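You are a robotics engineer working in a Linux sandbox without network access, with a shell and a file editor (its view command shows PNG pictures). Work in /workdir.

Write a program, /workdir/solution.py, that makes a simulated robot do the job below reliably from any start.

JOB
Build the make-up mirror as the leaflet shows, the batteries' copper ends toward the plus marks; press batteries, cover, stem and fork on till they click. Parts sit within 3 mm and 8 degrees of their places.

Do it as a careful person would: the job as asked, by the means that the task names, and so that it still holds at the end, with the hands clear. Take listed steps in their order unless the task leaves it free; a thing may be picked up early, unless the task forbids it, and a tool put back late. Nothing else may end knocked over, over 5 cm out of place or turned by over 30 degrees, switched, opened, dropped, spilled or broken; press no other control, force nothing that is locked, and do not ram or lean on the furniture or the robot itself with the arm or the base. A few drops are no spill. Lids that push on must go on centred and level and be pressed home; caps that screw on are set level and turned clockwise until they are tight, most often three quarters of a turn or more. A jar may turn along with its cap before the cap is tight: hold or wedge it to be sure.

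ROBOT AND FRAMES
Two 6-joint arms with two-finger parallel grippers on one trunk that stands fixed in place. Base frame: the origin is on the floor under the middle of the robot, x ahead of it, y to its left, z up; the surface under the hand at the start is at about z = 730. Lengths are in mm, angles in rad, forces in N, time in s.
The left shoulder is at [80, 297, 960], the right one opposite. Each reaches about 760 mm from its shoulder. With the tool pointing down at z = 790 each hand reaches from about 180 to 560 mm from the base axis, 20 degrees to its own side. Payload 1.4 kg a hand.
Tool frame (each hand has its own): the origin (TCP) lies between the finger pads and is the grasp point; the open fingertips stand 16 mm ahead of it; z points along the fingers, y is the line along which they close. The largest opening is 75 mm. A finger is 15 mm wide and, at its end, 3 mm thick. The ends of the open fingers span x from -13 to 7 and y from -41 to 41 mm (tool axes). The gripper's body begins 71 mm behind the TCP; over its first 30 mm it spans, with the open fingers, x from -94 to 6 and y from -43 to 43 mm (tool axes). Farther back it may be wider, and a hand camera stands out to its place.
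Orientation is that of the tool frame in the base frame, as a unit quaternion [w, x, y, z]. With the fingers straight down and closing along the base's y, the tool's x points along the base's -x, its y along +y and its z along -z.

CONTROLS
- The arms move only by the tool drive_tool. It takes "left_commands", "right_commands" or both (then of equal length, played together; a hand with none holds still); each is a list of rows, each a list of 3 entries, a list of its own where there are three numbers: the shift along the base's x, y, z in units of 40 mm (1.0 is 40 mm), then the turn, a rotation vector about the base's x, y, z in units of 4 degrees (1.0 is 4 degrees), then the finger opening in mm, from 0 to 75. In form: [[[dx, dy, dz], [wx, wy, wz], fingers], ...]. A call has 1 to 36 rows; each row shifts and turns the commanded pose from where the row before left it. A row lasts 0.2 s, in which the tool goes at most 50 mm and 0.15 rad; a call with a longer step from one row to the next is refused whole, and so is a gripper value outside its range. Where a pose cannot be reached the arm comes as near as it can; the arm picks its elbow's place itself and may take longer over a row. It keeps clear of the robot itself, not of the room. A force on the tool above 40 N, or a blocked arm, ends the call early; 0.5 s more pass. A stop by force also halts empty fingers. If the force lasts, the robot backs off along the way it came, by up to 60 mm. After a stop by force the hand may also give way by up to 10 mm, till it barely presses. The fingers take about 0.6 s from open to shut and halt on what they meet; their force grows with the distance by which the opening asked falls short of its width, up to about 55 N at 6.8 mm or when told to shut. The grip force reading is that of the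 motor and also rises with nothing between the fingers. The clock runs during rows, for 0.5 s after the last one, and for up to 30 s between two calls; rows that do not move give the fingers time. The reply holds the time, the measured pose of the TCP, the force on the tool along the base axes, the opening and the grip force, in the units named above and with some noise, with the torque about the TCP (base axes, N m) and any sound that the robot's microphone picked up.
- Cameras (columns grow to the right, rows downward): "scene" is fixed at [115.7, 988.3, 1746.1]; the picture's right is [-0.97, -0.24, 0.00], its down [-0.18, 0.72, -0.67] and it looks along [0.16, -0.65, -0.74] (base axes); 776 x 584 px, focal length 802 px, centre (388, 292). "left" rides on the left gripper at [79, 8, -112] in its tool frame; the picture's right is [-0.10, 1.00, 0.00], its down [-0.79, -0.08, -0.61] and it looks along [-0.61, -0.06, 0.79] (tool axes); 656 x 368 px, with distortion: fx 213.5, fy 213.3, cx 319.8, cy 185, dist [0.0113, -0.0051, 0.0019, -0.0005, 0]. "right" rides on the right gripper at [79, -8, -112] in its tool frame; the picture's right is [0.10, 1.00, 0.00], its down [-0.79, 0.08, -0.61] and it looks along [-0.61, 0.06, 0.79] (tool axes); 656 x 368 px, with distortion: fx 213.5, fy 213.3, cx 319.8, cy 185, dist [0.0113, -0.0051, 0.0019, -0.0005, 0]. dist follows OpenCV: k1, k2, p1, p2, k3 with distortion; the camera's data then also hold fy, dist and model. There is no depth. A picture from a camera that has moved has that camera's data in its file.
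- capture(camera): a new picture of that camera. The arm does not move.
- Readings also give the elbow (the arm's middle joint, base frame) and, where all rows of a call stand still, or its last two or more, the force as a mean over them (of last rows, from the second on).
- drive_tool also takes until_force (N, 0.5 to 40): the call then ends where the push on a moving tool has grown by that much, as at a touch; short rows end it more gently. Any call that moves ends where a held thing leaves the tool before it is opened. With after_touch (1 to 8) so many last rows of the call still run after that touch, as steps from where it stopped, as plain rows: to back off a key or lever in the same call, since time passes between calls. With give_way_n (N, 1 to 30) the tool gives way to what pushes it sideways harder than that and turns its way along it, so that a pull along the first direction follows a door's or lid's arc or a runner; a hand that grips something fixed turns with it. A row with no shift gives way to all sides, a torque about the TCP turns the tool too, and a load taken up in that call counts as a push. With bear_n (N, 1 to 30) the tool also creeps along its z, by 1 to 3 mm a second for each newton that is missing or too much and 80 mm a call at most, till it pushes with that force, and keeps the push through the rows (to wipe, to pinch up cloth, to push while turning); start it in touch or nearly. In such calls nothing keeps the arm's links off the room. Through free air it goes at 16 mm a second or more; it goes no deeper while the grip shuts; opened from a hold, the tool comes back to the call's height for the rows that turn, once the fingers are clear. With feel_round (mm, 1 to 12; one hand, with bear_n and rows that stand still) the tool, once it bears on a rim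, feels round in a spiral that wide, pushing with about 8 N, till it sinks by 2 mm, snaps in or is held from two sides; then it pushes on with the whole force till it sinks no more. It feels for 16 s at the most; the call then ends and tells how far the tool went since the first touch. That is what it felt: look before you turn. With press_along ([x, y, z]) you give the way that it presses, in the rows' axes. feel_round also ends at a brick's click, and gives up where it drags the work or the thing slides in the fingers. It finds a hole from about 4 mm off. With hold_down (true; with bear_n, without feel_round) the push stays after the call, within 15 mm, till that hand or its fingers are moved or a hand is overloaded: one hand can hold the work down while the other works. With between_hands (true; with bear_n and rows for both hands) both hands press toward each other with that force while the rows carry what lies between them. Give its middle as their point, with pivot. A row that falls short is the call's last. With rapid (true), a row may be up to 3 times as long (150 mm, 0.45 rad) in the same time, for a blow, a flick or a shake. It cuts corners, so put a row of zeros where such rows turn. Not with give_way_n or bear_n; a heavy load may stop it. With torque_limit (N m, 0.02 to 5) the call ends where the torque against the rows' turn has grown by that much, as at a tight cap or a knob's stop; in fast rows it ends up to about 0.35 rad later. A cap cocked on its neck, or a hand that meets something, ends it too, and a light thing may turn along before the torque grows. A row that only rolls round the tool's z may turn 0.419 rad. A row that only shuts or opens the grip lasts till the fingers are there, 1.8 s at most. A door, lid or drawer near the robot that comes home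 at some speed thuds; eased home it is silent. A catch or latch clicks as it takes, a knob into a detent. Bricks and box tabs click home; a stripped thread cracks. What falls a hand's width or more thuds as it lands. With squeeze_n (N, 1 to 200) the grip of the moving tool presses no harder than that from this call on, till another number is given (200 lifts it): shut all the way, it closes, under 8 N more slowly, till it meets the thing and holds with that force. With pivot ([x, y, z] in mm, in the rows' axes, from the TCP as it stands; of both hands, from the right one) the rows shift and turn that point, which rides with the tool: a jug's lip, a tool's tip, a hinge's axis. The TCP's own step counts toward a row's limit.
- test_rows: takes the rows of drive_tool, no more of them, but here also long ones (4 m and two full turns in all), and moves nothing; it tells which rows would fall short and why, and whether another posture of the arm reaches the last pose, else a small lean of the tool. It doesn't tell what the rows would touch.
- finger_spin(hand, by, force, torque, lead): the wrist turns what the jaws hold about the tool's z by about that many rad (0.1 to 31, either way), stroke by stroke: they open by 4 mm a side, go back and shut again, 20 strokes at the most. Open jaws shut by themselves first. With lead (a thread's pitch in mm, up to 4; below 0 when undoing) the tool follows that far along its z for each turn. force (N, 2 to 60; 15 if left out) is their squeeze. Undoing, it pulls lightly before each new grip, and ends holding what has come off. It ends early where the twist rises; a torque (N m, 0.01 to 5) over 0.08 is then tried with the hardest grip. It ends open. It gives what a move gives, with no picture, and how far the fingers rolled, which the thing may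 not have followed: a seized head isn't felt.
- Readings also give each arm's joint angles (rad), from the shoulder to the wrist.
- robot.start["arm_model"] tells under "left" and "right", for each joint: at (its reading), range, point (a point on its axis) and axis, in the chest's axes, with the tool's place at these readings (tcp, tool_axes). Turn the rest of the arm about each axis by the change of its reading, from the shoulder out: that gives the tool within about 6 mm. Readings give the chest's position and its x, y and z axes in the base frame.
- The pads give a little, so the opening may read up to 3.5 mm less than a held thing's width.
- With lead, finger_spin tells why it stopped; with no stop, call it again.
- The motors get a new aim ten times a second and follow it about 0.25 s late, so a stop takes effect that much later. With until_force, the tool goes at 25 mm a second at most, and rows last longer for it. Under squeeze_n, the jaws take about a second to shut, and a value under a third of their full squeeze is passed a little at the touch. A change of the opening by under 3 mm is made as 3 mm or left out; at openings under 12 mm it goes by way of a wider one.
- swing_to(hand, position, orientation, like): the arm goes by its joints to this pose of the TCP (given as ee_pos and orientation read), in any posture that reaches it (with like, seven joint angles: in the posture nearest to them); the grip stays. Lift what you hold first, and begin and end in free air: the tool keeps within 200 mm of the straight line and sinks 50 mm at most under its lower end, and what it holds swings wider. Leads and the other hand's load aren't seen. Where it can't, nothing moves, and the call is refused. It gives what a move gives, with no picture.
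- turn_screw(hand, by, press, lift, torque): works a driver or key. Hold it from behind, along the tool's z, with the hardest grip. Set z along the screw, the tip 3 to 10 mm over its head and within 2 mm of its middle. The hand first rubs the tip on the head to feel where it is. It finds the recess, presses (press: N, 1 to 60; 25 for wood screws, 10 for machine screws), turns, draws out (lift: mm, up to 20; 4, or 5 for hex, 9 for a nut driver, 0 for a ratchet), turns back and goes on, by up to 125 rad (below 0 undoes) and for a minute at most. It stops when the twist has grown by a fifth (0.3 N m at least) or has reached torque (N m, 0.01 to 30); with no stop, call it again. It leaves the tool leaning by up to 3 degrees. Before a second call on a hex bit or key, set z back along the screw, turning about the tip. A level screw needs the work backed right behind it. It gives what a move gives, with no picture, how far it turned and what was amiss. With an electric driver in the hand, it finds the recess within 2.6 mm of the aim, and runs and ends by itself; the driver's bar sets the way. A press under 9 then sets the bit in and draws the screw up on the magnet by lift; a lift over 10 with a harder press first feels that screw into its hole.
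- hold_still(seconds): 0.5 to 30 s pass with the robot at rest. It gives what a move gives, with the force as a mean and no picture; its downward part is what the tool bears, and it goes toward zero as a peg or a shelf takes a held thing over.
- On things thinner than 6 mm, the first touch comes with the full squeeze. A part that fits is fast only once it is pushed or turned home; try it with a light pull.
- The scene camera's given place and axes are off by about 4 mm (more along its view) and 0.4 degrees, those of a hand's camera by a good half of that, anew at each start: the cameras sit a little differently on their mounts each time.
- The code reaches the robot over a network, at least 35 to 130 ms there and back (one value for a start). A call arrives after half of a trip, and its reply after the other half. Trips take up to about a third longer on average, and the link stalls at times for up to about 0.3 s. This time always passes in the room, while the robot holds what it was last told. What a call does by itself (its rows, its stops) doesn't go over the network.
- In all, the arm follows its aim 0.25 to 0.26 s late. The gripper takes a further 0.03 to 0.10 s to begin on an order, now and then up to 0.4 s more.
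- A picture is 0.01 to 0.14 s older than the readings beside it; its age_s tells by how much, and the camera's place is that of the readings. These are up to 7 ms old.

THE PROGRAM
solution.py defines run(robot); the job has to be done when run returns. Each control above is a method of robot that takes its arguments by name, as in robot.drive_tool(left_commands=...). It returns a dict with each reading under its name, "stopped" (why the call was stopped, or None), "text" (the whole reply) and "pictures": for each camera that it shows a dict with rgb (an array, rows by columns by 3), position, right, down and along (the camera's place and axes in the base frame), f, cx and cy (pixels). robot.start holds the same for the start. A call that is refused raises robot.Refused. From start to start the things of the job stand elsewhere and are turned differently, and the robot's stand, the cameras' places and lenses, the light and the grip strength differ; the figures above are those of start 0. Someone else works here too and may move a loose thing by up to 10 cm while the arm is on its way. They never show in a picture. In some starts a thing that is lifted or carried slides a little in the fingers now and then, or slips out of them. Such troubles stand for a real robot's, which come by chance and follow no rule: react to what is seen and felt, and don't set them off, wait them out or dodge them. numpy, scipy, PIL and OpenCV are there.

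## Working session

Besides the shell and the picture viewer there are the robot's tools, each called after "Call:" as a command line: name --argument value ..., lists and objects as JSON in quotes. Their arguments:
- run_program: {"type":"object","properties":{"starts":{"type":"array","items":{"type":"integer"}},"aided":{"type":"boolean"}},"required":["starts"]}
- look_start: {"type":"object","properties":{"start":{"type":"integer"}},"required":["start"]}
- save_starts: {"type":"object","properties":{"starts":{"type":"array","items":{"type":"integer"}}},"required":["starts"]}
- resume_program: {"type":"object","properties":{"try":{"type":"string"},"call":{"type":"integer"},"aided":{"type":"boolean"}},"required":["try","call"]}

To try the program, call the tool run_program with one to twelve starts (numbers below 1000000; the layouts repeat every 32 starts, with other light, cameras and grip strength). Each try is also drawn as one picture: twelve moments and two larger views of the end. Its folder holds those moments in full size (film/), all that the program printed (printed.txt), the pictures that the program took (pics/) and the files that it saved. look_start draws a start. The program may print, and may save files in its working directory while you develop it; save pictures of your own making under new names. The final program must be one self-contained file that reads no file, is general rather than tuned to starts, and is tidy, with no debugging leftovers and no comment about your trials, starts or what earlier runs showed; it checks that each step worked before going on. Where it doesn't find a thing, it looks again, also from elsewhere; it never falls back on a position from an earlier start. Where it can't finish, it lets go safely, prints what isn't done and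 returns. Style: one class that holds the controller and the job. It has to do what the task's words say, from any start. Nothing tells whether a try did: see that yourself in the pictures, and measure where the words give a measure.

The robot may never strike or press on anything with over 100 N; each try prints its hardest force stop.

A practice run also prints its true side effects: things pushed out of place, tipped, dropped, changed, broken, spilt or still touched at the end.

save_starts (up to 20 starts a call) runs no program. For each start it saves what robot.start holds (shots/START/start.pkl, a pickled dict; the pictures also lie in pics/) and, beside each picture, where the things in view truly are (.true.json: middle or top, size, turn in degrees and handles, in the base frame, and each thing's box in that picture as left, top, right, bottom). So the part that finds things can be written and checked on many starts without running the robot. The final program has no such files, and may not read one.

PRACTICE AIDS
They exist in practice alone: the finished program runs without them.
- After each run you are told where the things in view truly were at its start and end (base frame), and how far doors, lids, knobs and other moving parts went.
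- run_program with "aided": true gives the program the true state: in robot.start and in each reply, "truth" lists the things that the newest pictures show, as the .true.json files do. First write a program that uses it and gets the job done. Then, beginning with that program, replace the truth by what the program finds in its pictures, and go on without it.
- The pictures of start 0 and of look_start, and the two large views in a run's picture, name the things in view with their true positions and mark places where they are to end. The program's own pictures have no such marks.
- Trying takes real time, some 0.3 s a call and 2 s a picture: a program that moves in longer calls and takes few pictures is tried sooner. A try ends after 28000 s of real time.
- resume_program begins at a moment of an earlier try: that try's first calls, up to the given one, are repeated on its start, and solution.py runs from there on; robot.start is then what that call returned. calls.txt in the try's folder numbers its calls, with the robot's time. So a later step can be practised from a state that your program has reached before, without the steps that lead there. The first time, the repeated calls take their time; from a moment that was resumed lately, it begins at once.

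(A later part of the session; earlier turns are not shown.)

```bash
cd /workdir && cat src/e_look.py src/f_plan.py
```

```text
    # ------------------------------------------------------------ looking

    def outlook(self, hand, **picture):
        """A view from where the hand is now."""
        view = Record(hand=hand, bents={h: self.bent(h) for h in HANDS}, gaps={h: self.gap(h) for h in HANDS}, scores={}, **picture)
        self.aim(view)
        return view

    def snap(self, hand):
        return self.outlook(hand, **develop(self.robot.capture(camera=hand)['pictures'][hand]))

    def camera(self, view, state):
        return self.where(view.hand, state, view.bents) @ self.eye(view.hand, state)

    def aim(self, *views):
        """Works out where views were taken from and what stood in their way."""
        for view in views:
            view.camera = self.camera(view, self.state)
            view.screens = [(h, finger_shape(view.gaps[h]), self.where(h, None, view.bents), 2.0) for h in HANDS]
            view.screens += [(name, SHAPES[t.kind], self.where(name, None, view.bents), 1.0 if t.anchor in HANDS else -0.5)
                             for name, t in self.things.items() if t.kind in SCREENING and self.known(name)]
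            other = other_hand(view.hand)
            centres, radii = self.balls(other, view.bents[other] + self.state[ZERO[other]], hand_balls(other, 0))
            view.balls = np.c_[centres, radii][radii > 10]

    def learn(self, view, name):
        """Fits a thing in a view and corrects all that is known by it. Tells whether it is there; None if it is hidden."""
        kind, anchor = self.things[name].kind, self.things[name].anchor
        states = self.state + np.vstack([np.zeros(len(self.state)), 1e-4 * np.eye(len(self.state))])
        M = inverse(self.camera(view, states)) @ self.where(name, states, view.bents)
        H = untwist(inverse(M[0]) @ M[1:]).T / 1e-4
        own = H[:, PLACE[name]]
        cover = H @ self.doubt @ H.T + np.diag(BLUR.get(name, spread(0.2, 0.25)) ** 2)
        terms = [(view, name, SHAPES[kind], M[0], np.eye(4))]
        fit, upset = register(terms, cover, self.random), np.zeros((6, 6))
        if fit.support < 25:
            return None
        if fit.score < 1.35 * LEAST_SCORE[kind]:
            wider = register(terms, 4 * cover, self.random)
            fit = wider if wider.merit > fit.merit + 2 else fit
        gained = 0
        if name in self.things.keys() - self.done - {'board'}:
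            moved = self.looseness(name, SLIDE, self.tool(anchor)) if anchor in HANDS else self.looseness(name, SHOVE)
            moved = self.looseness(name, SHOVE * (1, 1, 0, 0, 0, 1)) if name == 'base' else moved
            wider = register(terms, cover + own @ moved @ own.T, self.random)
            gained = wider.merit - fit.merit
            fit, upset = (wider, moved) if wider.merit > fit.merit + (7 if name == 'base' else 3) else (fit, upset)
        view.scores[name] = fit.score, fit.support, np.any(upset), gained
        if fit.score < LEAST_SCORE[kind]:
            return False
        cover += own @ upset @ own.T
        self.doubt[PLACE[name], PLACE[name]] += upset
        gain = self.doubt @ H.T @ np.linalg.inv(cover)
        self.state += gain @ untwist(fit.pose)
        self.doubt -= gain @ (cover - np.linalg.inv(np.linalg.inv(cover) + 0.5 * fit.information)) @ gain.T
        self.doubt = (self.doubt + self.doubt.T) / 2
        if name == 'stem' and name not in self.done:
            roll, evidence = stem_roll(view, M[0] @ fit.pose)
            self.reckon_turned(name, turn(2, roll * (evidence > 1 + 4 * abs(roll))))
        self.aim(view)
        return True

    def absorb(self, view, *names):
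        """Learns from the board, the base and the named parts in a view that was taken after the arms had moved on."""
        for hand in HANDS:
            at, moved = STRAY[hand], norm(view.bents[hand] - self.last_seen_at[hand])
            if moved > 0.002:
                kept = 0.92 * np.exp(-moved / 0.6)
                self.last_seen_at[hand] = view.bents[hand]
                self.state[at] *= kept
                self.doubt[at, :] *= kept
                self.doubt[:, at] *= kept
                self.doubt[at, at] += (1 - kept ** 2) * np.diag(STRAY_SPREAD ** 2)
        self.aim(view)
        view.shows = {name: self.learn(view, name) for name in dict.fromkeys(('board', 'base', *names))
                      if name in self.things and self.known(name)}

    def look(self, hand, *names):
        view = self.snap(hand)
        self.absorb(view, *names)
        return view

    def viewpoints(self, hand, target, near, far, lowest=40 * DEG, highest=90 * DEG, wide=0.4, count=6000):
        """Random postures in which the camera has the target in the part of its picture that the fingers leave free."""
        draw = self.random.uniform
        toward = turn(2, draw(0, 2 * PI, count)) @ turn(1, PI / 2 + np.arcsin(draw(np.sin(lowest), np.sin(highest), count)))
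        cameras = shift(*target) @ toward @ turn(2, draw(0, 2 * PI, count)) @ shift(z=-draw(near, far, count))
        cameras = cameras @ turn(0, -draw(0.15, 0.45, count)) @ turn(1, draw(-wide, wide, count))
        q = self.solve(hand, cameras @ inverse(self.eye(hand)))
        ok = leeway(q) > 0.05
        return q[ok], cameras[ok]

    def first_free(self, hand, q, cost, margin=30.0, **options):
        """The cheapest of the postures that has room around it, or None."""
        order = np.argsort(cost)
        for k in range(0, min(len(order), 600), 60):
            chunk = order[k:k + 60]
            free = chunk[self.clearance(hand, q[chunk], **options) >= margin]
            if len(free):
                return q[free[0]]
        return None

    def watch(self, hand, name, points, near, far, lowest, highest, unlike=()):
        """Brings a camera to where it shows the points of a thing, from another side than the given eyes; tells whether it could."""
        target = points.mean(0)
        q, cameras = self.viewpoints(hand, target, near, far, lowest, highest, 0.65, 12000)
        rays = cameras[:, :3, 3] - target
        cost = 0.004 * norm(rays) + 0.15 * norm(q - self.posture(hand))
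        for eye in unlike:
            cost += 1.5 * (unit(rays) @ unit(eye - target)) ** 2
        order = np.argsort(cost + self.random.exponential(0.5, len(cost)))[:900]
        order = order[self.clearance(hand, q[order]) >= 25][:60]
        view = self.outlook(hand)
        view.screens = [screen for screen in view.screens if screen[0] != hand]
        for k in order:
            view.camera = cameras[k]
            local = carry(inverse(view.camera), points)
            framed = (np.abs(local[:, :2] / local[:, 2:] + (0, 0.2)) < (1.3, 0.62)).all(1)
            cost[k] += 3 * (1 - (framed & unscreened(view, local, name)).mean())
        return any(self.reach(hand, q[k], None if self.held(hand) else 0, 12) for k in order[np.argsort(cost[order])][:4])

    # ------------------------------------------------------------ the survey

    def survey(self):
        """Finds the board, learns the errors of both arms from views of it, and returns those views."""
        self.put('unknown', 'unknown', np.eye(4))
        views = []
        for hand, side in zip(HANDS, (1, -1)):
            self.park(other_hand(hand))
            self.travel(hand, self.solve(hand, shift(310, 120 * side, 960) @ turn(1, PI)), opening=0)
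            views.append(self.snap(hand))
        self.put('board', 'board', find_board(views), spread((25, 25, 0), (0, 0, 6)))
        for view in views:
            self.absorb(view)
        board = self.where('board')
        self.put('base', 'base', board @ shift(0, 20), spread((1.5, 1.5, 0), (0, 0, 0.5)), 'board')
        self.put('fittings', 'fittings', board, anchor='board')
        self.put('rack', 'rack', board @ RACK, anchor='board')
        self.put('mirror', 'mirror', board @ RACK @ shift(z=59), spread(1, 1.5), 'board')
        return views + self.sweep()

    def sweep(self):
        """Views of the whole board, each hand's from postures as unlike as may be."""
        views = []
        for hand, side in zip(HANDS[::-1], (1, -1)):
            self.park(other_hand(hand))
            taken = [self.posture(hand)]
            for along in (0, 110, 220, 290, 220, 110, 0):
                target = carry(self.where('board'), np.array([[along * side, 0, 0]]))[0]
                q, _ = self.viewpoints(hand, target, 280, 380, 48 * DEG)
                novelty = norm((q[:, None] - np.array(taken)) * (1, 1, 1, 1, 1, 0.6)).min(1)
                goal = self.first_free(hand, q, -np.minimum(novelty, 1.2) + 0.15 * norm(q - taken[-1]))
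                if goal is not None and self.reach(hand, goal, None if self.held(hand) else 0, 12):
                    views.append(self.look(hand))
                    taken.append(goal)
        return views

    def spot(self, views, name, around=None, reach=0):
        """Seeks a part or the base in views and notes where it lies; tells whether it showed."""
        kind = PARTS.get(name, name)
        self.aim(*views)
        board = self.where('board')
        known = [board @ RACK @ shift(z=59)] * (name == 'mirror') + ([self.where(name)] if name in self.things else [])
        floors = [relief([(SHAPES['board'], board)])]
        if name in self.things and name in PARTS:
            floors.append(cv2.erode(self.floor(name), np.ones((5, 5))))
        fits = [fit for heights in floors if views for fit in seek(views, board, heights, name, kind, self.random, around, reach, known)]
        best = max(fits, key=lambda fit: fit.merit, default=None)
        if best is None or best.score < 0.9 * LEAST_SCORE[kind]:
            return False
        self.put(name, kind, best.pose, spread((2.5, 2.5, 1.5), 3) * ((1, 1, 0, 0, 0, 1) if name == 'base' else 1), 'board')
        self.lost.discard(name)
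        return True

    def nearer_hand(self, point):
        """The hand that is best placed to look at a point; the other is taken out of its way."""
        near, far = sorted(HANDS, key=lambda h: norm(point - SHOULDER[h]) + 1000 * bool(self.held(h)))
        self.park(far)
        return near

    def inspect(self, name, *others):
        """Takes two close looks at a part from different sides; tells whether one of them showed it."""
        points, views = surface_balls(PARTS[name], self.where(name))[:, :3], []
        hand = self.nearer_hand(points.mean(0))
        for _ in range(2):
            if self.watch(hand, name, points[::1 + len(points) // 30], 160, 280, 20 * DEG, 70 * DEG, [v.camera[:3, 3] for v in views]):
                views.append(self.look(hand, *others, name))
        return any(view.shows[name] for view in views)

    def find(self, name, around=None):
        """Looks for a part or the base: near a point or where it was last, and then all over the board."""
        self.lost.add(name)
        if around is None and name in self.things:
            around = middle_of(self.things[name].kind, self.where(name))
        if around is not None:
            points, views = np.r_[around[:2], BOARD + 15] + np.vstack([circle(r, 0, 8) for r in (35, 90)]), []
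            hand = self.nearer_hand(around)
            for _ in range(3):
                if self.watch(hand, name, points, 270, 370, 45 * DEG, 90 * DEG, [v.camera[:3, 3] for v in views]):
                    views.append(self.look(hand))
            if self.spot(views, name, around, 135):
                return
        if not self.spot(self.sweep(), name):
            raise Failure('the %s was not found' % name)

    def take_stock(self, views):
        """Finds the leaflet and the loose parts in the views."""
        board = self.where('board')
        self.aim(*views)
        self.put('leaflet', 'leaflet', find_leaflet(views, board, self.random), anchor='board')
        for name in ('fork', 'stem', 'dish', 'cover', 'first battery', 'second battery'):
            if not self.spot(views, name):
                self.lost.add(name)
        del self.things['unknown']

    # ------------------------------------------------------------ planning

    def seats(self, name):
        """The poses in which a part sits right."""
        on, place = self.seat_of[name]
        return self.where(on) @ place @ ALIKE[PARTS[name]]

    def strain(self, hand, tools, lift):
        """A cost for tool poses, by their tilt and by the joints' leeway there, when lifted and when drawn back."""
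        room = leeway(self.solve(hand, np.stack([tools, shift(z=lift) @ tools, tools @ shift(z=-BACK)]))).min(0) + 0.04
        tilt = np.arccos(np.clip(-tools[..., 2, 2], -1, 1))
        return np.where(room > 0, 0.8 * tilt ** 2 + 0.06 / (np.abs(room) + 0.04), np.inf)

    def crowding(self, hand, tools, openings, lift, scenery):
        """A cost for tool poses by how near they bring the empty hand to the things around."""
        costs = np.zeros(len(tools))
        for opening in np.unique(openings):
            T, on_tool = tools[openings == opening], hand_balls(hand, opening)
            room = np.full(len(T), 9.0)
            for stop in (T, T @ shift(z=-BACK / 3), T @ shift(z=-BACK), shift(z=lift) @ T):
                i = room > 1
                room[i] = np.minimum(room[i], self.clearance(hand, self.solve(hand, stop[i]), on_tool, scenery, True, 9.0, 4.0))
            costs[openings == opening] = np.where(room > 1, 4 / np.maximum(room, 1) - 4 / 9, np.inf)
        return costs

    def sunk(self, name, tools, openings):
        """How far the tools have to be drawn back from a part so that the open fingertips stay just off the ground."""
        x, side, out = grid((-3, 7), (-1, 1), (0, 2.5))
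        tips = np.stack(np.broadcast_arrays(x, side * (openings[..., None] / 2 + out), 16.0), -1)
        tips = carry(tools, tips)
        short = (ground(self.floor(name), tips) + 0.6 - tips[..., 2]).max(-1)
        return np.maximum(short, 0) / np.maximum(-tools[..., 2, 2], 0.2)

    def cheapest(self, hand, tools, openings, costs, lift, scenery):
        """Of each row of tool poses the cheapest that has room: its cost with strain and crowding, and its column."""
        tries = np.full(costs.shape, np.inf)
        ok = np.isfinite(costs)
        tries[ok] = costs[ok] + self.strain(hand, tools[ok], lift)
        best, columns = np.full(len(tools), np.inf), np.zeros(len(tools), int)
        for rank, column in enumerate(np.argsort(tries, 1).T[:30]):
            if rank >= 8 and np.isfinite(best).sum() >= min(len(best), 10):
                break
            bounds = tries[np.arange(len(column)), column]
            i = np.flatnonzero(bounds < np.minimum(best - 0.3, best.min() + 2.5))
            j = column[i]
            total = bounds[i] + self.crowding(hand, tools[i, j], openings[i, j], lift, scenery)
            columns[i], best[i] = np.where(total < best[i], j, columns[i]), np.minimum(total, best[i])
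        return best, columns

    def picks(self, hand, name, T, holds, askew=False):
        """The ways to take a part that has the pose T: holds with their costs, and the tool's pose and opening for each.
        If askew, the fingers may also come at it aslant, so that it turns to them as they shut."""
        kind = PARTS[name]
        slants = (*SLANTS[kind], (0, 2.5)) if askew else ((0,),) * 3
        roll, yaw, shy, more = grid(*slants, HANDLING[kind].take * np.array([1, 0.6, 0.35]))
        depths, openings = holds['depth'][:, None], np.minimum(holds['width'][:, None] + np.rint(more), 75)
        tools = T @ holds['pose'][:, None] @ shift(z=depths) @ turn(0, roll * DEG) @ turn(2, yaw * DEG) @ shift(z=-depths)
        back = np.maximum(self.sunk(name, tools, openings), shy)
        tools = tools @ shift(z=-back)
        costs = holds['cost'][:, None] + 0.07 * np.hypot(roll, yaw) + 1.2 * (1 - more / more.max())
        costs = costs + 0.1 * shy + 0.15 * np.maximum(depths + back - 11, 0) ** 2
        eyes = (tools @ shift(z=-BACK / 2) @ self.eye(hand))[..., :3, 3]
        costs += 1.5 * screened(SHAPES['stand'], eyes.reshape(-1, 3), middle_of(kind, T), 8.0).reshape(costs.shape)
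        for failed in self.failed_holds:
            costs += 2.0 * (failed.hand == hand) * (norm(untwist(inverse(failed.tool) @ tools) / spread(15, 25)) < 1)
        scenery = self.scenery(name)
        if kind != 'dish':
            scenery[name] = SHAPES[kind], T
        costs, j = self.cheapest(hand, tools, openings, np.where(depths + back < 14, costs, np.inf), HANDLING[kind].frees, scenery)
        i = np.flatnonzero(np.isfinite(costs))
        holds = holds[i]
        holds['cost'], holds['pose'] = costs[i], holds['pose'] @ shift(z=-back[i, j[i]])
        return Record(hand=hand, holds=holds, tools=tools[i, j[i]], openings=openings[i, j[i]])

    def placings(self, hand, name, places, holds, seated):
        """For each hold, the cost of letting the part go at the best of the places, and which place that is."""
        how = HANDLING[PARTS[name]]
        tools = shift(z=2.5 * bool(self.held(hand))) @ places[None] @ holds['pose'][:, None]
        openings = np.minimum(holds['width'] + how.leave, 75)[:, None] + np.zeros(len(places))
        fine = holds['seats'][:, None] if seated else self.sunk(name, tools, openings) < 0.8
        awkward = 1.5 * ramp((tools @ self.eye(hand))[..., 2, 2], -0.5, 0) if seated else 8 * norm(untwist(inverse(places[0]) @ places)[:, 3:])
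        return self.cheapest(hand, tools, openings, np.where(fine, holds['cost'][:, None] + awkward, np.inf),
                             how.rim + HOVER if seated else HOVER, self.scenery(name))

    def spots(self, name, count=600):
        """Poses in which the part can be set down on the board, away from all else."""
        kind, draw = PARTS[name], self.random.uniform
        rests = np.array([rest for rest, _ in RESTS[kind]])[self.random.integers(len(RESTS[kind]), size=count)]
        if kind in ('battery', 'stem'):
            rolls = turn(0, draw(-1, 1, count) * (0.9 if kind == 'battery' else PI) * (np.abs(rests[:, 2, 3]) > 1))
            rests = shift(z=rests[:, 2, 3]) @ rolls @ shift(z=-rests[:, 2, 3]) @ rests
        spots = self.where('board') @ shift(draw(-290, 290, count), draw(-125, 125, count)) @ turn(2, draw(0, 2 * PI, count)) @ rests
        points = carry(spots, surface_balls(kind, np.eye(4))[:, :3])
        free = (np.abs(carry(inverse(self.where('board')), points)[..., :2]) < (320, 140)).all((1, 2))
        for shape, T in self.scenery(name, 'board').values():
            free[free] = distance(shape, carry(inverse(T), points[free])).min(1) > 18
        return spots[free]

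    def best_move(self, name, starts, places, seated):
        moves = [Record(cost=np.inf)]
        for start in starts:
            if len(start.holds):
                costs, where = self.placings(start.hand, name, places, start.holds, seated)
                k = np.argmin(costs)
                moves.append(Record(cost=costs[k], hand=start.hand, hold=start.holds[k], tool=start.tools[k], opening=start.openings[k],
                                    goal=places[where[k]], seated=seated))
        return min(moves, key=lambda m: m.cost)

    def best_detour(self, name, starts):
        """The best move to a spot from which the part is easier to seat."""
        grips, spots, ends = self.grips[PARTS[name]], self.spots(name), {}
        for hand in HANDS:
            costs = self.placings(hand, name, self.seats(name), grips, True)[0]
            ends[hand] = grips[np.isfinite(costs)]
            ends[hand]['cost'] = costs[np.isfinite(costs)]

        def guess(hand, holds):
            holds = holds[np.argsort(holds['cost'] + self.random.exponential(3.0, len(holds)))[:120]]
            tools = spots[:, None] @ holds['pose']
            costs = self.strain(hand, tools, HOVER) + holds['cost'] + 3.0 * (self.sunk(name, tools, holds['width'] + 10) > 1.5)
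            return costs.min(1, initial=99.0)

        guesses = np.min([guess(s.hand, s.holds) for s in starts], 0) + np.min([guess(h, ends[h]) for h in HANDS], 0)
        moves = [Record(cost=np.inf)]
        for spot in spots[np.argsort(guesses)[:8]]:
            moves.append(self.best_move(name, starts, tipped(PARTS[name], spot), False))
            moves[-1].cost += DETOUR + min(self.picks(h, name, spot, ends[h]).holds['cost'].min(initial=30.0) for h in HANDS if len(ends[h]))
        return min(moves, key=lambda m: m.cost)

    def plan_move(self, name):
        """The best next move of a part: with which hand and hold, and whether to its seat or to a spot on the way there."""
        kind, holder = PARTS[name], self.things[name].anchor
        best = Record(cost=np.inf)
        if kind == 'battery' and holder not in HANDS:
            self.reckon_turned(name, turn(0, -np.arctan2(*self.where(name)[2, 1:3])))
        for askew in (False, True):
            if holder in HANDS:
                holds = np.array([self.hold])
                holds['pose'], holds['cost'] = inverse(self.on_anchor(name)), 0
                starts = [Record(hand=holder, holds=holds, tools=[None], openings=[None])]
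            else:
                starts = [self.picks(h, name, self.where(name), self.grips[kind], askew) for h in HANDS]
            best = min(best, self.best_move(name, starts, self.seats(name), True), key=lambda m: m.cost)
            if best.cost > DETOUR + 1.2 and kind in RESTS and any(len(s.holds) for s in starts):
                best = min(best, self.best_detour(name, starts), key=lambda m: m.cost)
            if best.cost < 6:
                break
        return best
```

```bash
cd /workdir && cat src/g_hand.py src/h_job.py; cat dv.py sv.py t11.py t12.py
```

```text
    # ------------------------------------------------------------ taking and letting go

    def grip(self, hand, opening, **options):
        self.send(hand, [], opening, rest=3, **options)

    def farthest(self, hand, poses):
        """The posture for the last of the tool poses that the arm can take with as much room as at the first."""
        q = self.solve(hand, poses)
        room = self.clearance(hand, q, alone=True)
        return q[max(np.flatnonzero((leeway(q) > -0.04) & (room > min(room[0] - 1, 15))), default=0)]

    def take(self, name, move):
        """Picks a part up as planned and checks that the fingers have it. If it lies otherwise than planned for, it is left."""
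        hand, kind = move.hand, PARTS[name]
        how, in_part = HANDLING[kind], inverse(self.where(name)) @ move.tool

        def tool(back=0.0):
            T = self.where(name) @ in_part
            return T @ shift(z=-back - self.sunk(name, T, np.array(move.opening)))

        self.opening[hand] = move.opening
        self.failed_holds.append(move)
        self.travel(hand, self.farthest(hand, tool(steps(BACK, BACK + 20, 10))), move.opening)
        self.loosen(name, spread((1, 1, 0.2), (0.3, 0.3, 1)))
        for _ in range(2):
            if self.look(hand, name).shows[name] is False:
                self.failed_holds.pop()
                raise self.lose(name, 'is not where it was')
            if norm(untwist(inverse(move.tool) @ tool()) / spread(9, 11)) > 1:
                self.failed_holds.pop()
                return
            if norm((tool(24) - self.tool(hand))[:3, 3]) > 7:
                self.glide(hand, tool(24))
        self.trim(hand, tool(24), tool(8), (3, np.clip((move.opening - move.hold['width']) / 5, 1.3, 2.2), 5))
        self.glide(hand, tool(), free=False)
        off = untwist(inverse(self.tool(hand)) @ self.where(name) @ move.hold['pose']) * (1, 0, 1, 0, 1, 0)
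        self.grip(hand, 0, squeeze_n=how.squeeze)
        self.hold, self.taken_at = move.hold.copy(), self.tool(hand)
        if not max(self.hold['width'] - 4.5, 0.8) < self.gap(hand) < self.hold['width'] + 2.5:
            self.grip(hand, move.opening)
            raise self.lose(name, 'was missed by the fingers')
        self.put(name, kind, self.tool(hand) @ twist(off) @ inverse(self.hold['pose']), spread((1, 0.4, 1), (1.5, 2.5, 1.5)), hand, self.tool(hand))
        self.trail[hand][-1], self.trail_doubt[hand][-1], self.trail_doubt[hand][:, -1] = how.weight, 0, 0
        self.trail_doubt[hand][-1, -1] = (0.4 * how.weight) ** 2
        self.withdraw(hand, shift(z=how.frees + steps(0, 20, 5)) @ self.tool(hand))
        self.look_at_held(name)

    def withdraw(self, hand, poses):
        self.glide(hand, self.tool(hand, self.farthest(hand, poses)), 7.0, free=False)

    def lose(self, name, why):
        """Notes that a thing has to be looked for, and returns the failure that says why."""
        self.lost.add(name)
        return Failure('the %s %s' % (name, why))

    def check_grip(self, name):
        if self.gap(self.things[name].anchor) < max(self.hold['width'] - 6, 0.8):
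            self.put(name, PARTS[name], settled(self.floor(), PARTS[name], self.where(name)), spread(9, 9), 'board')
            raise self.lose(name, 'slipped out of the fingers')

    def look_at_held(self, name, *others):
        """Makes sure that a part is still in the hand and sees how it lies there, in a view that is returned."""
        hand = self.things[name].anchor
        self.check_grip(name)
        self.loosen(name, 0.12 * SLIDE, self.tool(hand))
        return self.look(hand, *others, name)

    def let_go(self, name, anchor, doubt):
        hand, kind, T = self.things[name].anchor, PARTS[name], self.where(name)
        self.put(name, kind, settled(self.floor(), kind, T) if anchor == 'board' and kind != 'mirror' else T, doubt, anchor)
        self.grip(hand, min(self.gap(hand) + HANDLING[kind].leave + 1, 75))
        self.withdraw(hand, self.tool(hand) @ shift(z=-steps(25, BACK, 10)))

    def holding_at(self, name, T):
        """The tool's pose at which the held part has the pose T."""
        return T @ inverse(self.on_anchor(name))

    def set_down(self, name, spot):
        """Lays the held part on the board."""
        hand, over = self.things[name].anchor, max(HOVER, HANDLING[PARTS[name]].frees + 4)
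        self.travel(hand, self.farthest(hand, self.holding_at(name, shift(z=over + steps(0, 20, 10)) @ spot)))
        self.look_at_held(name)
        self.glide(hand, self.holding_at(name, shift(z=over) @ spot))
        self.glide(hand, self.holding_at(name, shift(z=-3) @ spot), 3.0, free=False)
        self.let_go(name, 'board', spread((2, 2, 1), 3))
        if not self.look(hand, name).shows[name]:
            self.lost.add(name)

    # ------------------------------------------------------------ fitting

    def seat_near(self, name):
        """Of the poses in which a part sits right, that which is turned least from how it is."""
        seats = self.seats(name)
        return seats[np.argmin(norm(untwist(inverse(seats) @ self.where(name))[:, 3:]))]

    def offset(self, name):
        """How far a part is from its seat, along and about the seat's axes."""
        on, place = self.seat_of[name]
        frame = self.where(on) @ place
        return untwist(inverse(frame) @ self.where(name) @ inverse(self.seat_near(name)) @ frame)

    def over_seat(self, name, height, aside=(0, 0)):
        """The tool's pose at which the held part is so high over its seat."""
        return self.holding_at(name, shift(*aside, height) @ self.seat_near(name))

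    def support(self, name):
        """The parts on which a part's seat rests, from the lowest up."""
        on = self.seat_of[name][0]
        return (*self.support(on), on) if on in PARTS else ()

    def second_eye(self, name):
        """Brings the free hand's camera to where it shows the held part and its seat from the side; tells whether it could."""
        hand, kind = self.things[name].anchor, PARTS[name]
        points = np.vstack([surface_balls(kind, T)[:, :3] for T in (self.seat_near(name), self.where(name))])
        points = points[norm(points - self.seat_near(name)[:3, 3]) < (80 if kind == 'mirror' else 50)]
        eye = (self.tool(hand) @ self.eye(hand))[:3, 3]
        return self.watch(other_hand(hand), name, points[::1 + len(points) // 30], 150, 300, 15 * DEG, 60 * DEG, [eye])

    def jiggle(self, name, force):
        """Bears on the held part lightly, with half that force circling sideways, so that it slips down the bevels of its seat."""
        hand = self.things[name].anchor
        q, around = self.posture(hand), self.random.uniform(0, 2 * PI) + np.arange(10) * PI / 4
        J = self.lever(hand, q, self.where(name)[:3, 3])[:3]
        torques = np.c_[np.r_[np.cos(around), 0] / 2, np.r_[np.sin(around), 0] / 2, -np.ones(11)] @ J
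        self.send(hand, [self.order_for(hand, q, np.tanh(9 * t / (norm(J.T) + 20))) + force * t / STIFFNESS for t in torques])

    def peck(self, name, aside):
        """Lowers the held part gently toward its seat; tells whether it went in. If not, it is lifted again."""
        hand, how = self.things[name].anchor, HANDLING[PARTS[name]]
        self.glide(hand, self.over_seat(name, how.rim + 6, aside), 4.0)
        self.trim(hand, self.over_seat(name, how.rim + 6, aside), shift(z=how.rim) @ self.seat_near(name), (1.2, 1.2, 5))
        self.glide(hand, self.over_seat(name, how.caught - 3, aside), 4.0, free=False)
        for force, below in ((2.5, how.rim + 5), (3, how.rim + 1), (5, how.rim - 2.5)):
            if how.caught < self.offset(name)[2] < below and norm(self.offset(name)[:2]) < 4:
                self.jiggle(name, force)
        if self.offset(name)[2] < how.caught and norm(self.offset(name)[:2]) < 4:
            self.glide(hand, self.over_seat(name, -3), 4.0, free=False)
            if self.offset(name)[2] > 5.5:
                self.jiggle(name, 4)
            if self.offset(name)[2] < 7:
                return True
        self.glide(hand, self.over_seat(name, how.rim + HOVER), free=False)
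        return False

    def insert(self, name, goal):
        """Brings the held part into its seat, as far as it goes without force; tells whether it went in."""
        hand, how = self.things[name].anchor, HANDLING[PARTS[name]]
        support, watched = self.support(name), False
        self.travel(hand, self.farthest(hand, self.holding_at(name, shift(z=how.rim + HOVER + steps(0, 20, 10)) @ goal)))
        for attempt in range(6):
            self.loosen('base', spread((0.4, 0.4, 0), (0, 0, 0.2)))
            views = [self.look_at_held(name, *support)]
            if attempt == 0:
                self.glide(hand, self.over_seat(name, how.rim + HOVER))
                views.append(self.look(hand, *support, name))
            unsure = attempt > 0 or name in ('stem', 'fork', 'mirror') or not (views[-1].shows['base'] and views[-1].shows[name])
            if unsure and (not watched or attempt == 3):
                watched = self.second_eye(name) or watched
            if watched:
                views.append(self.look(other_hand(hand), *support, name))
            if not any(view.shows['base'] for view in views):
                raise self.lose('base', 'is not where it was')
            if self.peck(name, self.random.normal(size=2) * 0.3 * attempt):
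                return True
        return False

    def press(self, hand, point, most):
        """Presses down at a point, harder step by step, until it clicks, the point slips or the force is the most allowed.
        The arm is so soft that it has to be told to go far beyond the point."""
        local = carry(inverse(self.tool(hand)), point[None])
        goals = self.order[hand] + np.outer([f for f in PRESSES if f <= most], self.leaning(hand, self.posture(hand), point))
        stand = {'stand': self.scenery()['stand']}
        for goal in goals:
            room = self.clearance(hand, goal[None] + self.state[ZERO[hand]], hand_balls(hand, 0), stand, give=500)[0]
            if self.heard_click or room < -10 or (goal < LOWEST - SLACK).any() or (goal > HIGHEST + SLACK).any():
                break
            if not self.send(hand, [goal], rest=2) or norm(carry(self.tool(hand), local)[0, :2] - point[:2]) > 6:
                break
        self.send(hand, [self.order_for(hand, self.posture(hand), 0)])

    def push_home(self, name):
        """Presses a part that lies in its seat with the shut fingertips."""
        def over(height, tool):
            return shift(*self.where(name)[:3, 3]) @ shift(z=HANDLING[PARTS[name]].top + height) @ tool

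        way, lean, spin = grid(steps(0, 330, 30), steps(0, 50, 5), steps(0, 345, 15))
        tools = turn(2, way * DEG) @ turn(1, lean * DEG) @ turn(2, spin * DEG) @ DOWN @ shift(-2, 0, -16)
        options = []
        for hand in HANDS:
            costs = 0.02 * lean + self.random.uniform(0, 1, len(lean)) * (self.finishing_tries - 1)
            costs, j = self.cheapest(hand, over(7, tools)[None], np.zeros((1, len(tools))), costs[None], HOVER, self.scenery())
            options.append((costs[0], hand, tools[j[0]]))
        cost, hand, tool = min(options, key=lambda option: option[0])
        if np.isinf(cost):
            raise Failure('no hand can press the %s' % name)
        self.travel(hand, self.farthest(hand, over(HOVER + steps(0, 20, 10), tool)), 0)
        if self.clearance(hand, self.solve(hand, over(steps(-60, 0, 20), tool)), scenery={}, give=500).min() < 10:
            self.park(other_hand(hand))
        self.look(hand, *self.support(name), name)
        self.glide(hand, over(7, tool))
        self.trim(hand, over(7, tool), over(7, np.eye(4)), (1.5, 1.5, 5))
        self.glide(hand, over(-3, tool), 3.0, free=False)
        self.press(hand, carry(self.tool(hand), np.array([[2, 0, 16]]))[0], PRESSES[-1])
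        self.glide(hand, over(HOVER, tool), free=False)
        self.withdraw(hand, self.tool(hand) @ shift(z=-steps(10, 30, 10)))

    def seat(self, name, goal):
        """Puts the held part into its seat and presses on it as hard as the hold bears. If it won't go in, it is put back."""
        hand, how = self.things[name].anchor, HANDLING[PARTS[name]]
        self.heard_click, self.finishing_tries = False, 0
        if not self.insert(name, goal):
            self.put_back(name)
            raise Failure('the %s does not go into its seat' % name)
        self.press(hand, self.where(name)[:3, 3], how.bears)
        self.let_go(name, self.seat_of[name][0], spread(1, 1.5))
        self.look(hand, *self.support(name), name)

    def put_back(self, name):
        self.set_down(name, self.taken_at @ self.on_anchor(name))

    def sits_within(self, name, aside, height, degrees):
        off = self.offset(name)
        return norm(off[:2]) < aside and abs(off[2]) < height and norm(off[3:]) < degrees * DEG

    def finish(self, name):
        """Presses a part that lies in its seat until it has clicked or, if it is not one that clicks, checks how it sits."""
        kind = PARTS[name]
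        self.finishing_tries += 1
        if HANDLING[kind].top:
            if not self.heard_click:
                self.push_home(name)
            if self.heard_click:
                self.put(name, kind, self.seat_near(name), spread(0.4, 0.7), self.seat_of[name][0], self.seat_near(name))
                return self.done.add(name)
        if not self.inspect(name, *self.support(name)):
            raise self.lose(name, 'is not where it was left')
        if HANDLING[kind].top or not self.sits_within(name, 2.5, 2.8, 7.5):
            raise Failure('the %s is not home' % name)
        self.done.add(name)

    # ------------------------------------------------------------ the job

    def back_off(self):
        """Takes each hand that is close to something away from it."""
        for hand in HANDS:
            if self.clearance(hand, self.posture(hand)[None], alone=True)[0] < 12:
                away, T = steps(0, BACK, 15), self.tool(hand)
                with suppress(Failure):
                    self.withdraw(hand, shift(z=away) @ T if self.held(hand) else T @ shift(z=-away))

    def advance(self, name):
        """Takes the next step toward having a part in its seat."""
        in_hand = name in map(self.held, HANDS)
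        if in_hand:
            self.check_grip(name)
        for lost in ('base', name):
            if lost in self.lost:
                return self.find(lost)
        if not in_hand and (self.heard_click or self.finishing_tries < 3 and self.sits_within(name, 4, 8, 12)):
            return self.finish(name)
        move = self.plan_move(name)
        if np.isinf(move.cost):
            if in_hand:
                self.put_back(name)
            raise self.lose(name, 'cannot be moved by either hand')
        if not in_hand:
            self.take(name, move)
        elif move.seated:
            self.seat(name, move.goal)
        else:
            self.set_down(name, move.goal)

    def install(self, name):
        """Gets a part into its seat, trying anew after each trouble."""
        self.failed_holds, self.heard_click, self.finishing_tries, troubles = [], False, 0, []
        for _ in range(60):
            try:
                self.advance(name)
            except Failure as trouble:
                troubles.append(str(trouble))
                self.back_off()
            if name in self.done:
                return
            if len(troubles) > 11:
                break
        raise Failure('; '.join(dict.fromkeys(troubles)))

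    def build(self):
        try:
            self.take_stock(self.survey())
            for name in PARTS:
                self.install(name)
            self.done.remove('dish')
            self.install('dish')
        except (Failure, self.robot.Refused) as trouble:
            print('Giving up: %s.' % trouble)
        for hand in HANDS:
            with suppress(Failure, self.robot.Refused):
                if self.held(hand):
                    self.put_back(self.held(hand))
                self.park(hand)
        if PARTS.keys() - self.done:
            print('Not fitted: %s.' % ', '.join(name for name in PARTS if name not in self.done))
from main import *
from ld import *
import json
def make_view(p,camera): return Record(camera=camera,screens=[],balls=np.zeros((0,4)),**develop(p))
def given(p):
    U,_,V=np.linalg.svd(np.array([p['right'],p['down'],p['along']]).T); return pose(U@V,p['position'])
def truth(s):
    T={}
    for c in ('scene','left','right'):
        for t in json.load(open(f'/workdir/shots/{s%32}/pics/000_{c}.true.json'))['things']: T[(t['name'],tuple(t['centre']))]=t
    return list(T.values())
def draw(view,items,k=2,crop=None,at=None):
    im=cv2.resize((view.image[:,:,::-1]*255).astype(np.uint8),None,fx=k,fy=k,interpolation=cv2.INTER_CUBIC);c=None
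    for name,shape,T,col in items:
        s=visible_bits(view,name,shape,inverse(view.camera)@T);u=(s.pixels+.5)*k-.5
        if c is None and len(u): c=(u.min(0)+u.max(0))/2
        for x,y in u: cv2.circle(im,(int(x*16),int(y*16)),11,col,-1,cv2.LINE_AA,4)
    if at is not None: c=project(view,carry(inverse(view.camera),np.array([at],float)))[0]*k
    if crop:
        if c is None: c=np.array(im.shape[1::-1])/2
        c=np.clip(c,np.array(crop)/2,np.array(im.shape[1::-1])-np.array(crop)/2)
        im=cv2.getRectSubPix(im,crop,(float(round(c[0])),float(round(c[1]))))
    return np.ascontiguousarray(im[::-1,::-1])
def save(ims,cols,scale=1,labels=None,name='a'): cv2.imwrite(f'/workdir/v/{name}.png',mont(ims,cols,scale,labels))
np.set_printoptions(suppress=True,precision=2,linewidth=170)
import glob
class Fake:
    def __init__(s,d): s.start=d['start'];s.d=d
    def capture(s,camera):
        v=[v for v in s.d['views'] if v['hand']==camera][0];return dict(pictures={camera:v['picture']})
def replay(n,verbose=False):
    """the survey of an old run, through the present code"""
    d=load(glob.glob(f'/workdir/runs/01[456]_start{32+n%32}')[0].split('/')[-1]);s=MirrorBuilder(Fake(d));s.mount=d['mount'];s.robot=None;views=[]
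    for x in d['views']:
        v=make_view(x['picture'],None);h=x['hand'];o=other_hand(h);v.hand=h;v.gaps=x['gaps'];v.scores={};v.picture=x['picture']
        v.bents={h:x['bent'],o:x['other']-d['state'][ZERO[o]]};views.append(v)
    s.aim(*views[:2]);s.put('unknown','unknown',np.eye(4))
    s.put('board','board',find_board(views[:2]),spread((25,25,0),(0,0,6)))
    for v in views[:2]: s.absorb(v)
    board=s.where('board')
    s.put('base','base',board@shift(0,20),spread((1.5,1.5,0),(0,0,.5)),'board');s.put('fittings','fittings',board,anchor='board')
    s.put('rack','rack',board@shift(225,85),anchor='board');s.put('mirror','mirror',board@shift(225,85,59),spread(1,1.5),'board')
    for v in views[2:]: s.absorb(v)
    return s,views
def alltruth(s,views):
    T={}
    for v in views:
        for t in v.truth or []:
            key=[k for k in T if k[0]==t['name'] and (t['name']!='battery' or norm(np.array(k[1])-t['centre'])<25)]
            T[key[0] if key else (t['name'],tuple(t['centre']))]=t
    return list(T.values())
def cam_of(view): return view.camera
def revive(d,x):
    """a logged view, aimed as it was after the look"""
    v=Record(**x);p=x['picture']
    if isinstance(p['rgb'],bytes): p=dict(p,rgb=cv2.imdecode(np.frombuffer(p['rgb'],np.uint8),1))
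    vars(v).update(develop(p))
    if hasattr(v,'cam'):
        v.camera=v.cam;v.screens=[(n,finger_shape(v.gaps[n]) if n in HANDS else SHAPES[v.after[n][0]],T,g) for n,T,g in v.scr]
    else: v.screens=[];v.after={};v.names=()
    return v
def builder(d,x=None):
    s=MirrorBuilder.__new__(MirrorBuilder);vars(s).update(copy.deepcopy(d['memory']))
    if x:
        s.state,s.doubt,s.things=copy.deepcopy(x['before']);s.reply=x['reply'];s.last_seen_at=dict(x['bents'])
    return s
import copy
"""sv.py run first last [zoom] [plain]: the views of a run between two calls, with the model drawn in"""
from dv import *
import sys
d=load(sys.argv[1]);a,b=int(sys.argv[2]),int(sys.argv[3]);k=float(sys.argv[4]) if len(sys.argv)>4 else 2;ims=[];lab=[]
for x in d['views']:
    if a<=x['call']<=b:
        v=revive(d,x);names=[n for n in list(v.names)+['base','board'] if n in v.after]
        items=[(n,SHAPES[v.after[n][0]],v.after[n][1],(0,0,255) if n in v.names else (0,255,0)) for n in names]
        at=middle_of(*v.after[names[0]]) if names else None
        ims.append(draw(v,[] if len(sys.argv)>5 else items,k,(500,400) if k>1 else None,at));lab.append('%d %s '%(v.call,v.hand[0])+' '.join('%s%.2f'%(n[:3],s[0]) for n,s in v.scores.items()))
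save(ims,3 if k>1 else 2,1,lab)
from dv import *
import sys,time
for n in map(int,sys.argv[1:]):
    t=time.time();s,views=replay(n);t1=time.time()-t;s.take_stock(views);s.grips=None
    pickle.dump(s,open(f'cache/s{n}.pkl','wb'))
    print(n,'%.0f %.0f'%(t1,time.time()-t),' '.join('%d/%d'%tuple(100*v.scores.get(k,(0,0))[0]*(v.scores.get(k,(0,0))[1]>25) for k in('board','base')) for v in views),untwist(s.on_anchor('base'))[:3],flush=True)
from dv import *
import sys,time
G={k:grips(k) for k in ALIKE}
for n in map(int,sys.argv[1:]):
    s=pickle.load(open(f'cache/s{n}.pkl','rb'));s.grips=G;out=[];t=time.time()
    for name in PARTS:
        o=name[:4]+':'
        for k in range(3):
            m=s.plan_move(name) if name in s.things else Record(cost=np.inf)
            if np.isinf(m.cost): o+='FAIL';m=Record(goal=s.seats(name)[len(s.seats(name))//2],seated=True)
            else:
                tl=lambda T:np.arccos(min(1,-T[2,2]))/DEG
                o+='%s%d/%d(%.1f)'%(m.hand[0].upper(),tl(m.tool),tl(m.goal@m.hold['pose']),m.cost)
            s.put(name,PARTS[name],m.goal,spread(1,1),'base')
            if m.seated: break
        out.append(o)
    print(n,'x%d'%s.where('base')[0,3],' '.join(out),'%.0fs'%(time.time()-t),s.lost or '',flush=True)
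```

```bash
cd /workdir && ./ed <<'EOF'
@@ dev.py
<<<<
        v.before=(s.state.copy(),s.doubt.copy(),copy.deepcopy(s.things));return v
====
        for old in s.log[:-26]: vars(old).pop('image',0);vars(old).pop('maps',0)
        v.before=(s.state.copy(),s.doubt.copy(),copy.deepcopy(s.things));return v
>>>>
EOF
cat t41.py; cat t45.py; grep -n "upset base" runs/029_start76/log.txt; grep -c "upset base" runs/029*/log.txt; python sv.py 029_start76 50 60 1
```

```text
"""innovations of board and base in each view"""
from dv import *
import sys
np.set_printoptions(precision=1)
for run in sys.argv[1:]:
    d=load(run);print(run)
    for x in d['views']:
        if 'base' not in x['scores'] or not x['scores']['base'][2]: continue
        s=builder(d,x);s.done=set();v=revive(d,x);v.scores={};s.lost=set()
        prev=[y for y in d['views'] if y['call']<x['call']][-1]
        s.last_seen_at=dict(prev['bents'])
        T=s.on_anchor('base');s.absorb(v)
        t=[t for t in x['truth'] or [] if 'base' in t['name']]
        print(x['call'],x['hand'][0],x['names'],{k:(round(a[0],2),int(a[1]),round(a[3],1)) for k,a in v.scores.items()},untwist(inverse(T)@s.on_anchor('base'))/spread(1,1),t and (t[0]['centre'],t[0].get('yaw')),'dist %d'%norm(v.camera[:3,3]-s.where('base')[:3,3]))
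"""replay the looks of a run between two calls with the present code; offset of a part from its seat"""
from dv import *
import sys
np.set_printoptions(precision=1)
d=load(sys.argv[1]);name=sys.argv[2];s=None
for x in d['views']:
    if int(sys.argv[3])<=x['call']<=int(sys.argv[4]) and 'after' in x:
        if s is None or s.things[name].anchor!=x['before'][2][name].anchor:
            s=builder(d,x);s.done=set(list(PARTS)[:list(PARTS).index(name)]);s.lost=set()
        v=revive(d,x);v.scores={};s.bent=lambda h:x['bents'][h]
        if s.things[name].anchor==x['hand']: s.loosen(name,0.12*SLIDE,s.tool(x['hand']));s.loosen('base', spread((0.4, 0.4, 0), (0, 0, 0.2)))
        s.absorb(v,*x['names'])
        t={t['name'].split()[-1]:np.array(t['centre']) for t in x['truth']};on=s.seat_of[name][0]
        tr=(t[PARTS[name]]-t[on])@s.where(on)[:3,:3] if on in t and PARTS[name] in t else None
        print(x['call'],x['hand'][0],' '.join('%s%.2f%s'%(m[:3],a[0],'!'*int(a[2])) for m,a in v.scores.items()),s.offset(name)/spread(1,1),'true',tr,'| fork on base',untwist(inverse(s.where('base'))@s.where('fork')@shift(z=88))[:3] if name=='mirror' else '')
        if str(x['call']) in sys.argv[5:]:
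            T=s.where(name);ims=globals().setdefault('ims',[])
            for p in((-62,0,-10),(62,0,-10),(0,0,20)): ims.append(draw(v,[(m,SHAPES[s.things[m].kind],s.where(m),(0,0,255) if m==name else (0,255,0)) for m in (name,on)],4,(500,400),carry(T,np.array([p],float))[0]))
            save(ims,3)
4:  52 upset base [  7.2 -13.8   0.    0.    0.   -1.2] 0.49
5:  54 upset base [-9.6 13.7  0.   0.   0.   1.1] 0.47
8:  59 upset base [ 4.4 -2.9  0.   0.   0.  -0.1] 0.48
17:  93 upset base [-6.4  3.4  0.   0.   0.   0.1] 0.53
26:  146 upset base [-4.1  2.7  0.   0.   0.  -0.2] 0.73
28:  164 upset base [ 6.7 -1.   0.   0.   0.   0.1] 0.80
41:  234 upset base [-4.5  3.2  0.   0.   0.  -0.1] 0.30
runs/029_start70/log.txt:0
runs/029_start72/log.txt:0
runs/029_start73/log.txt:0
runs/029_start74/log.txt:0
runs/029_start76/log.txt:7
runs/029_start90/log.txt:0
```

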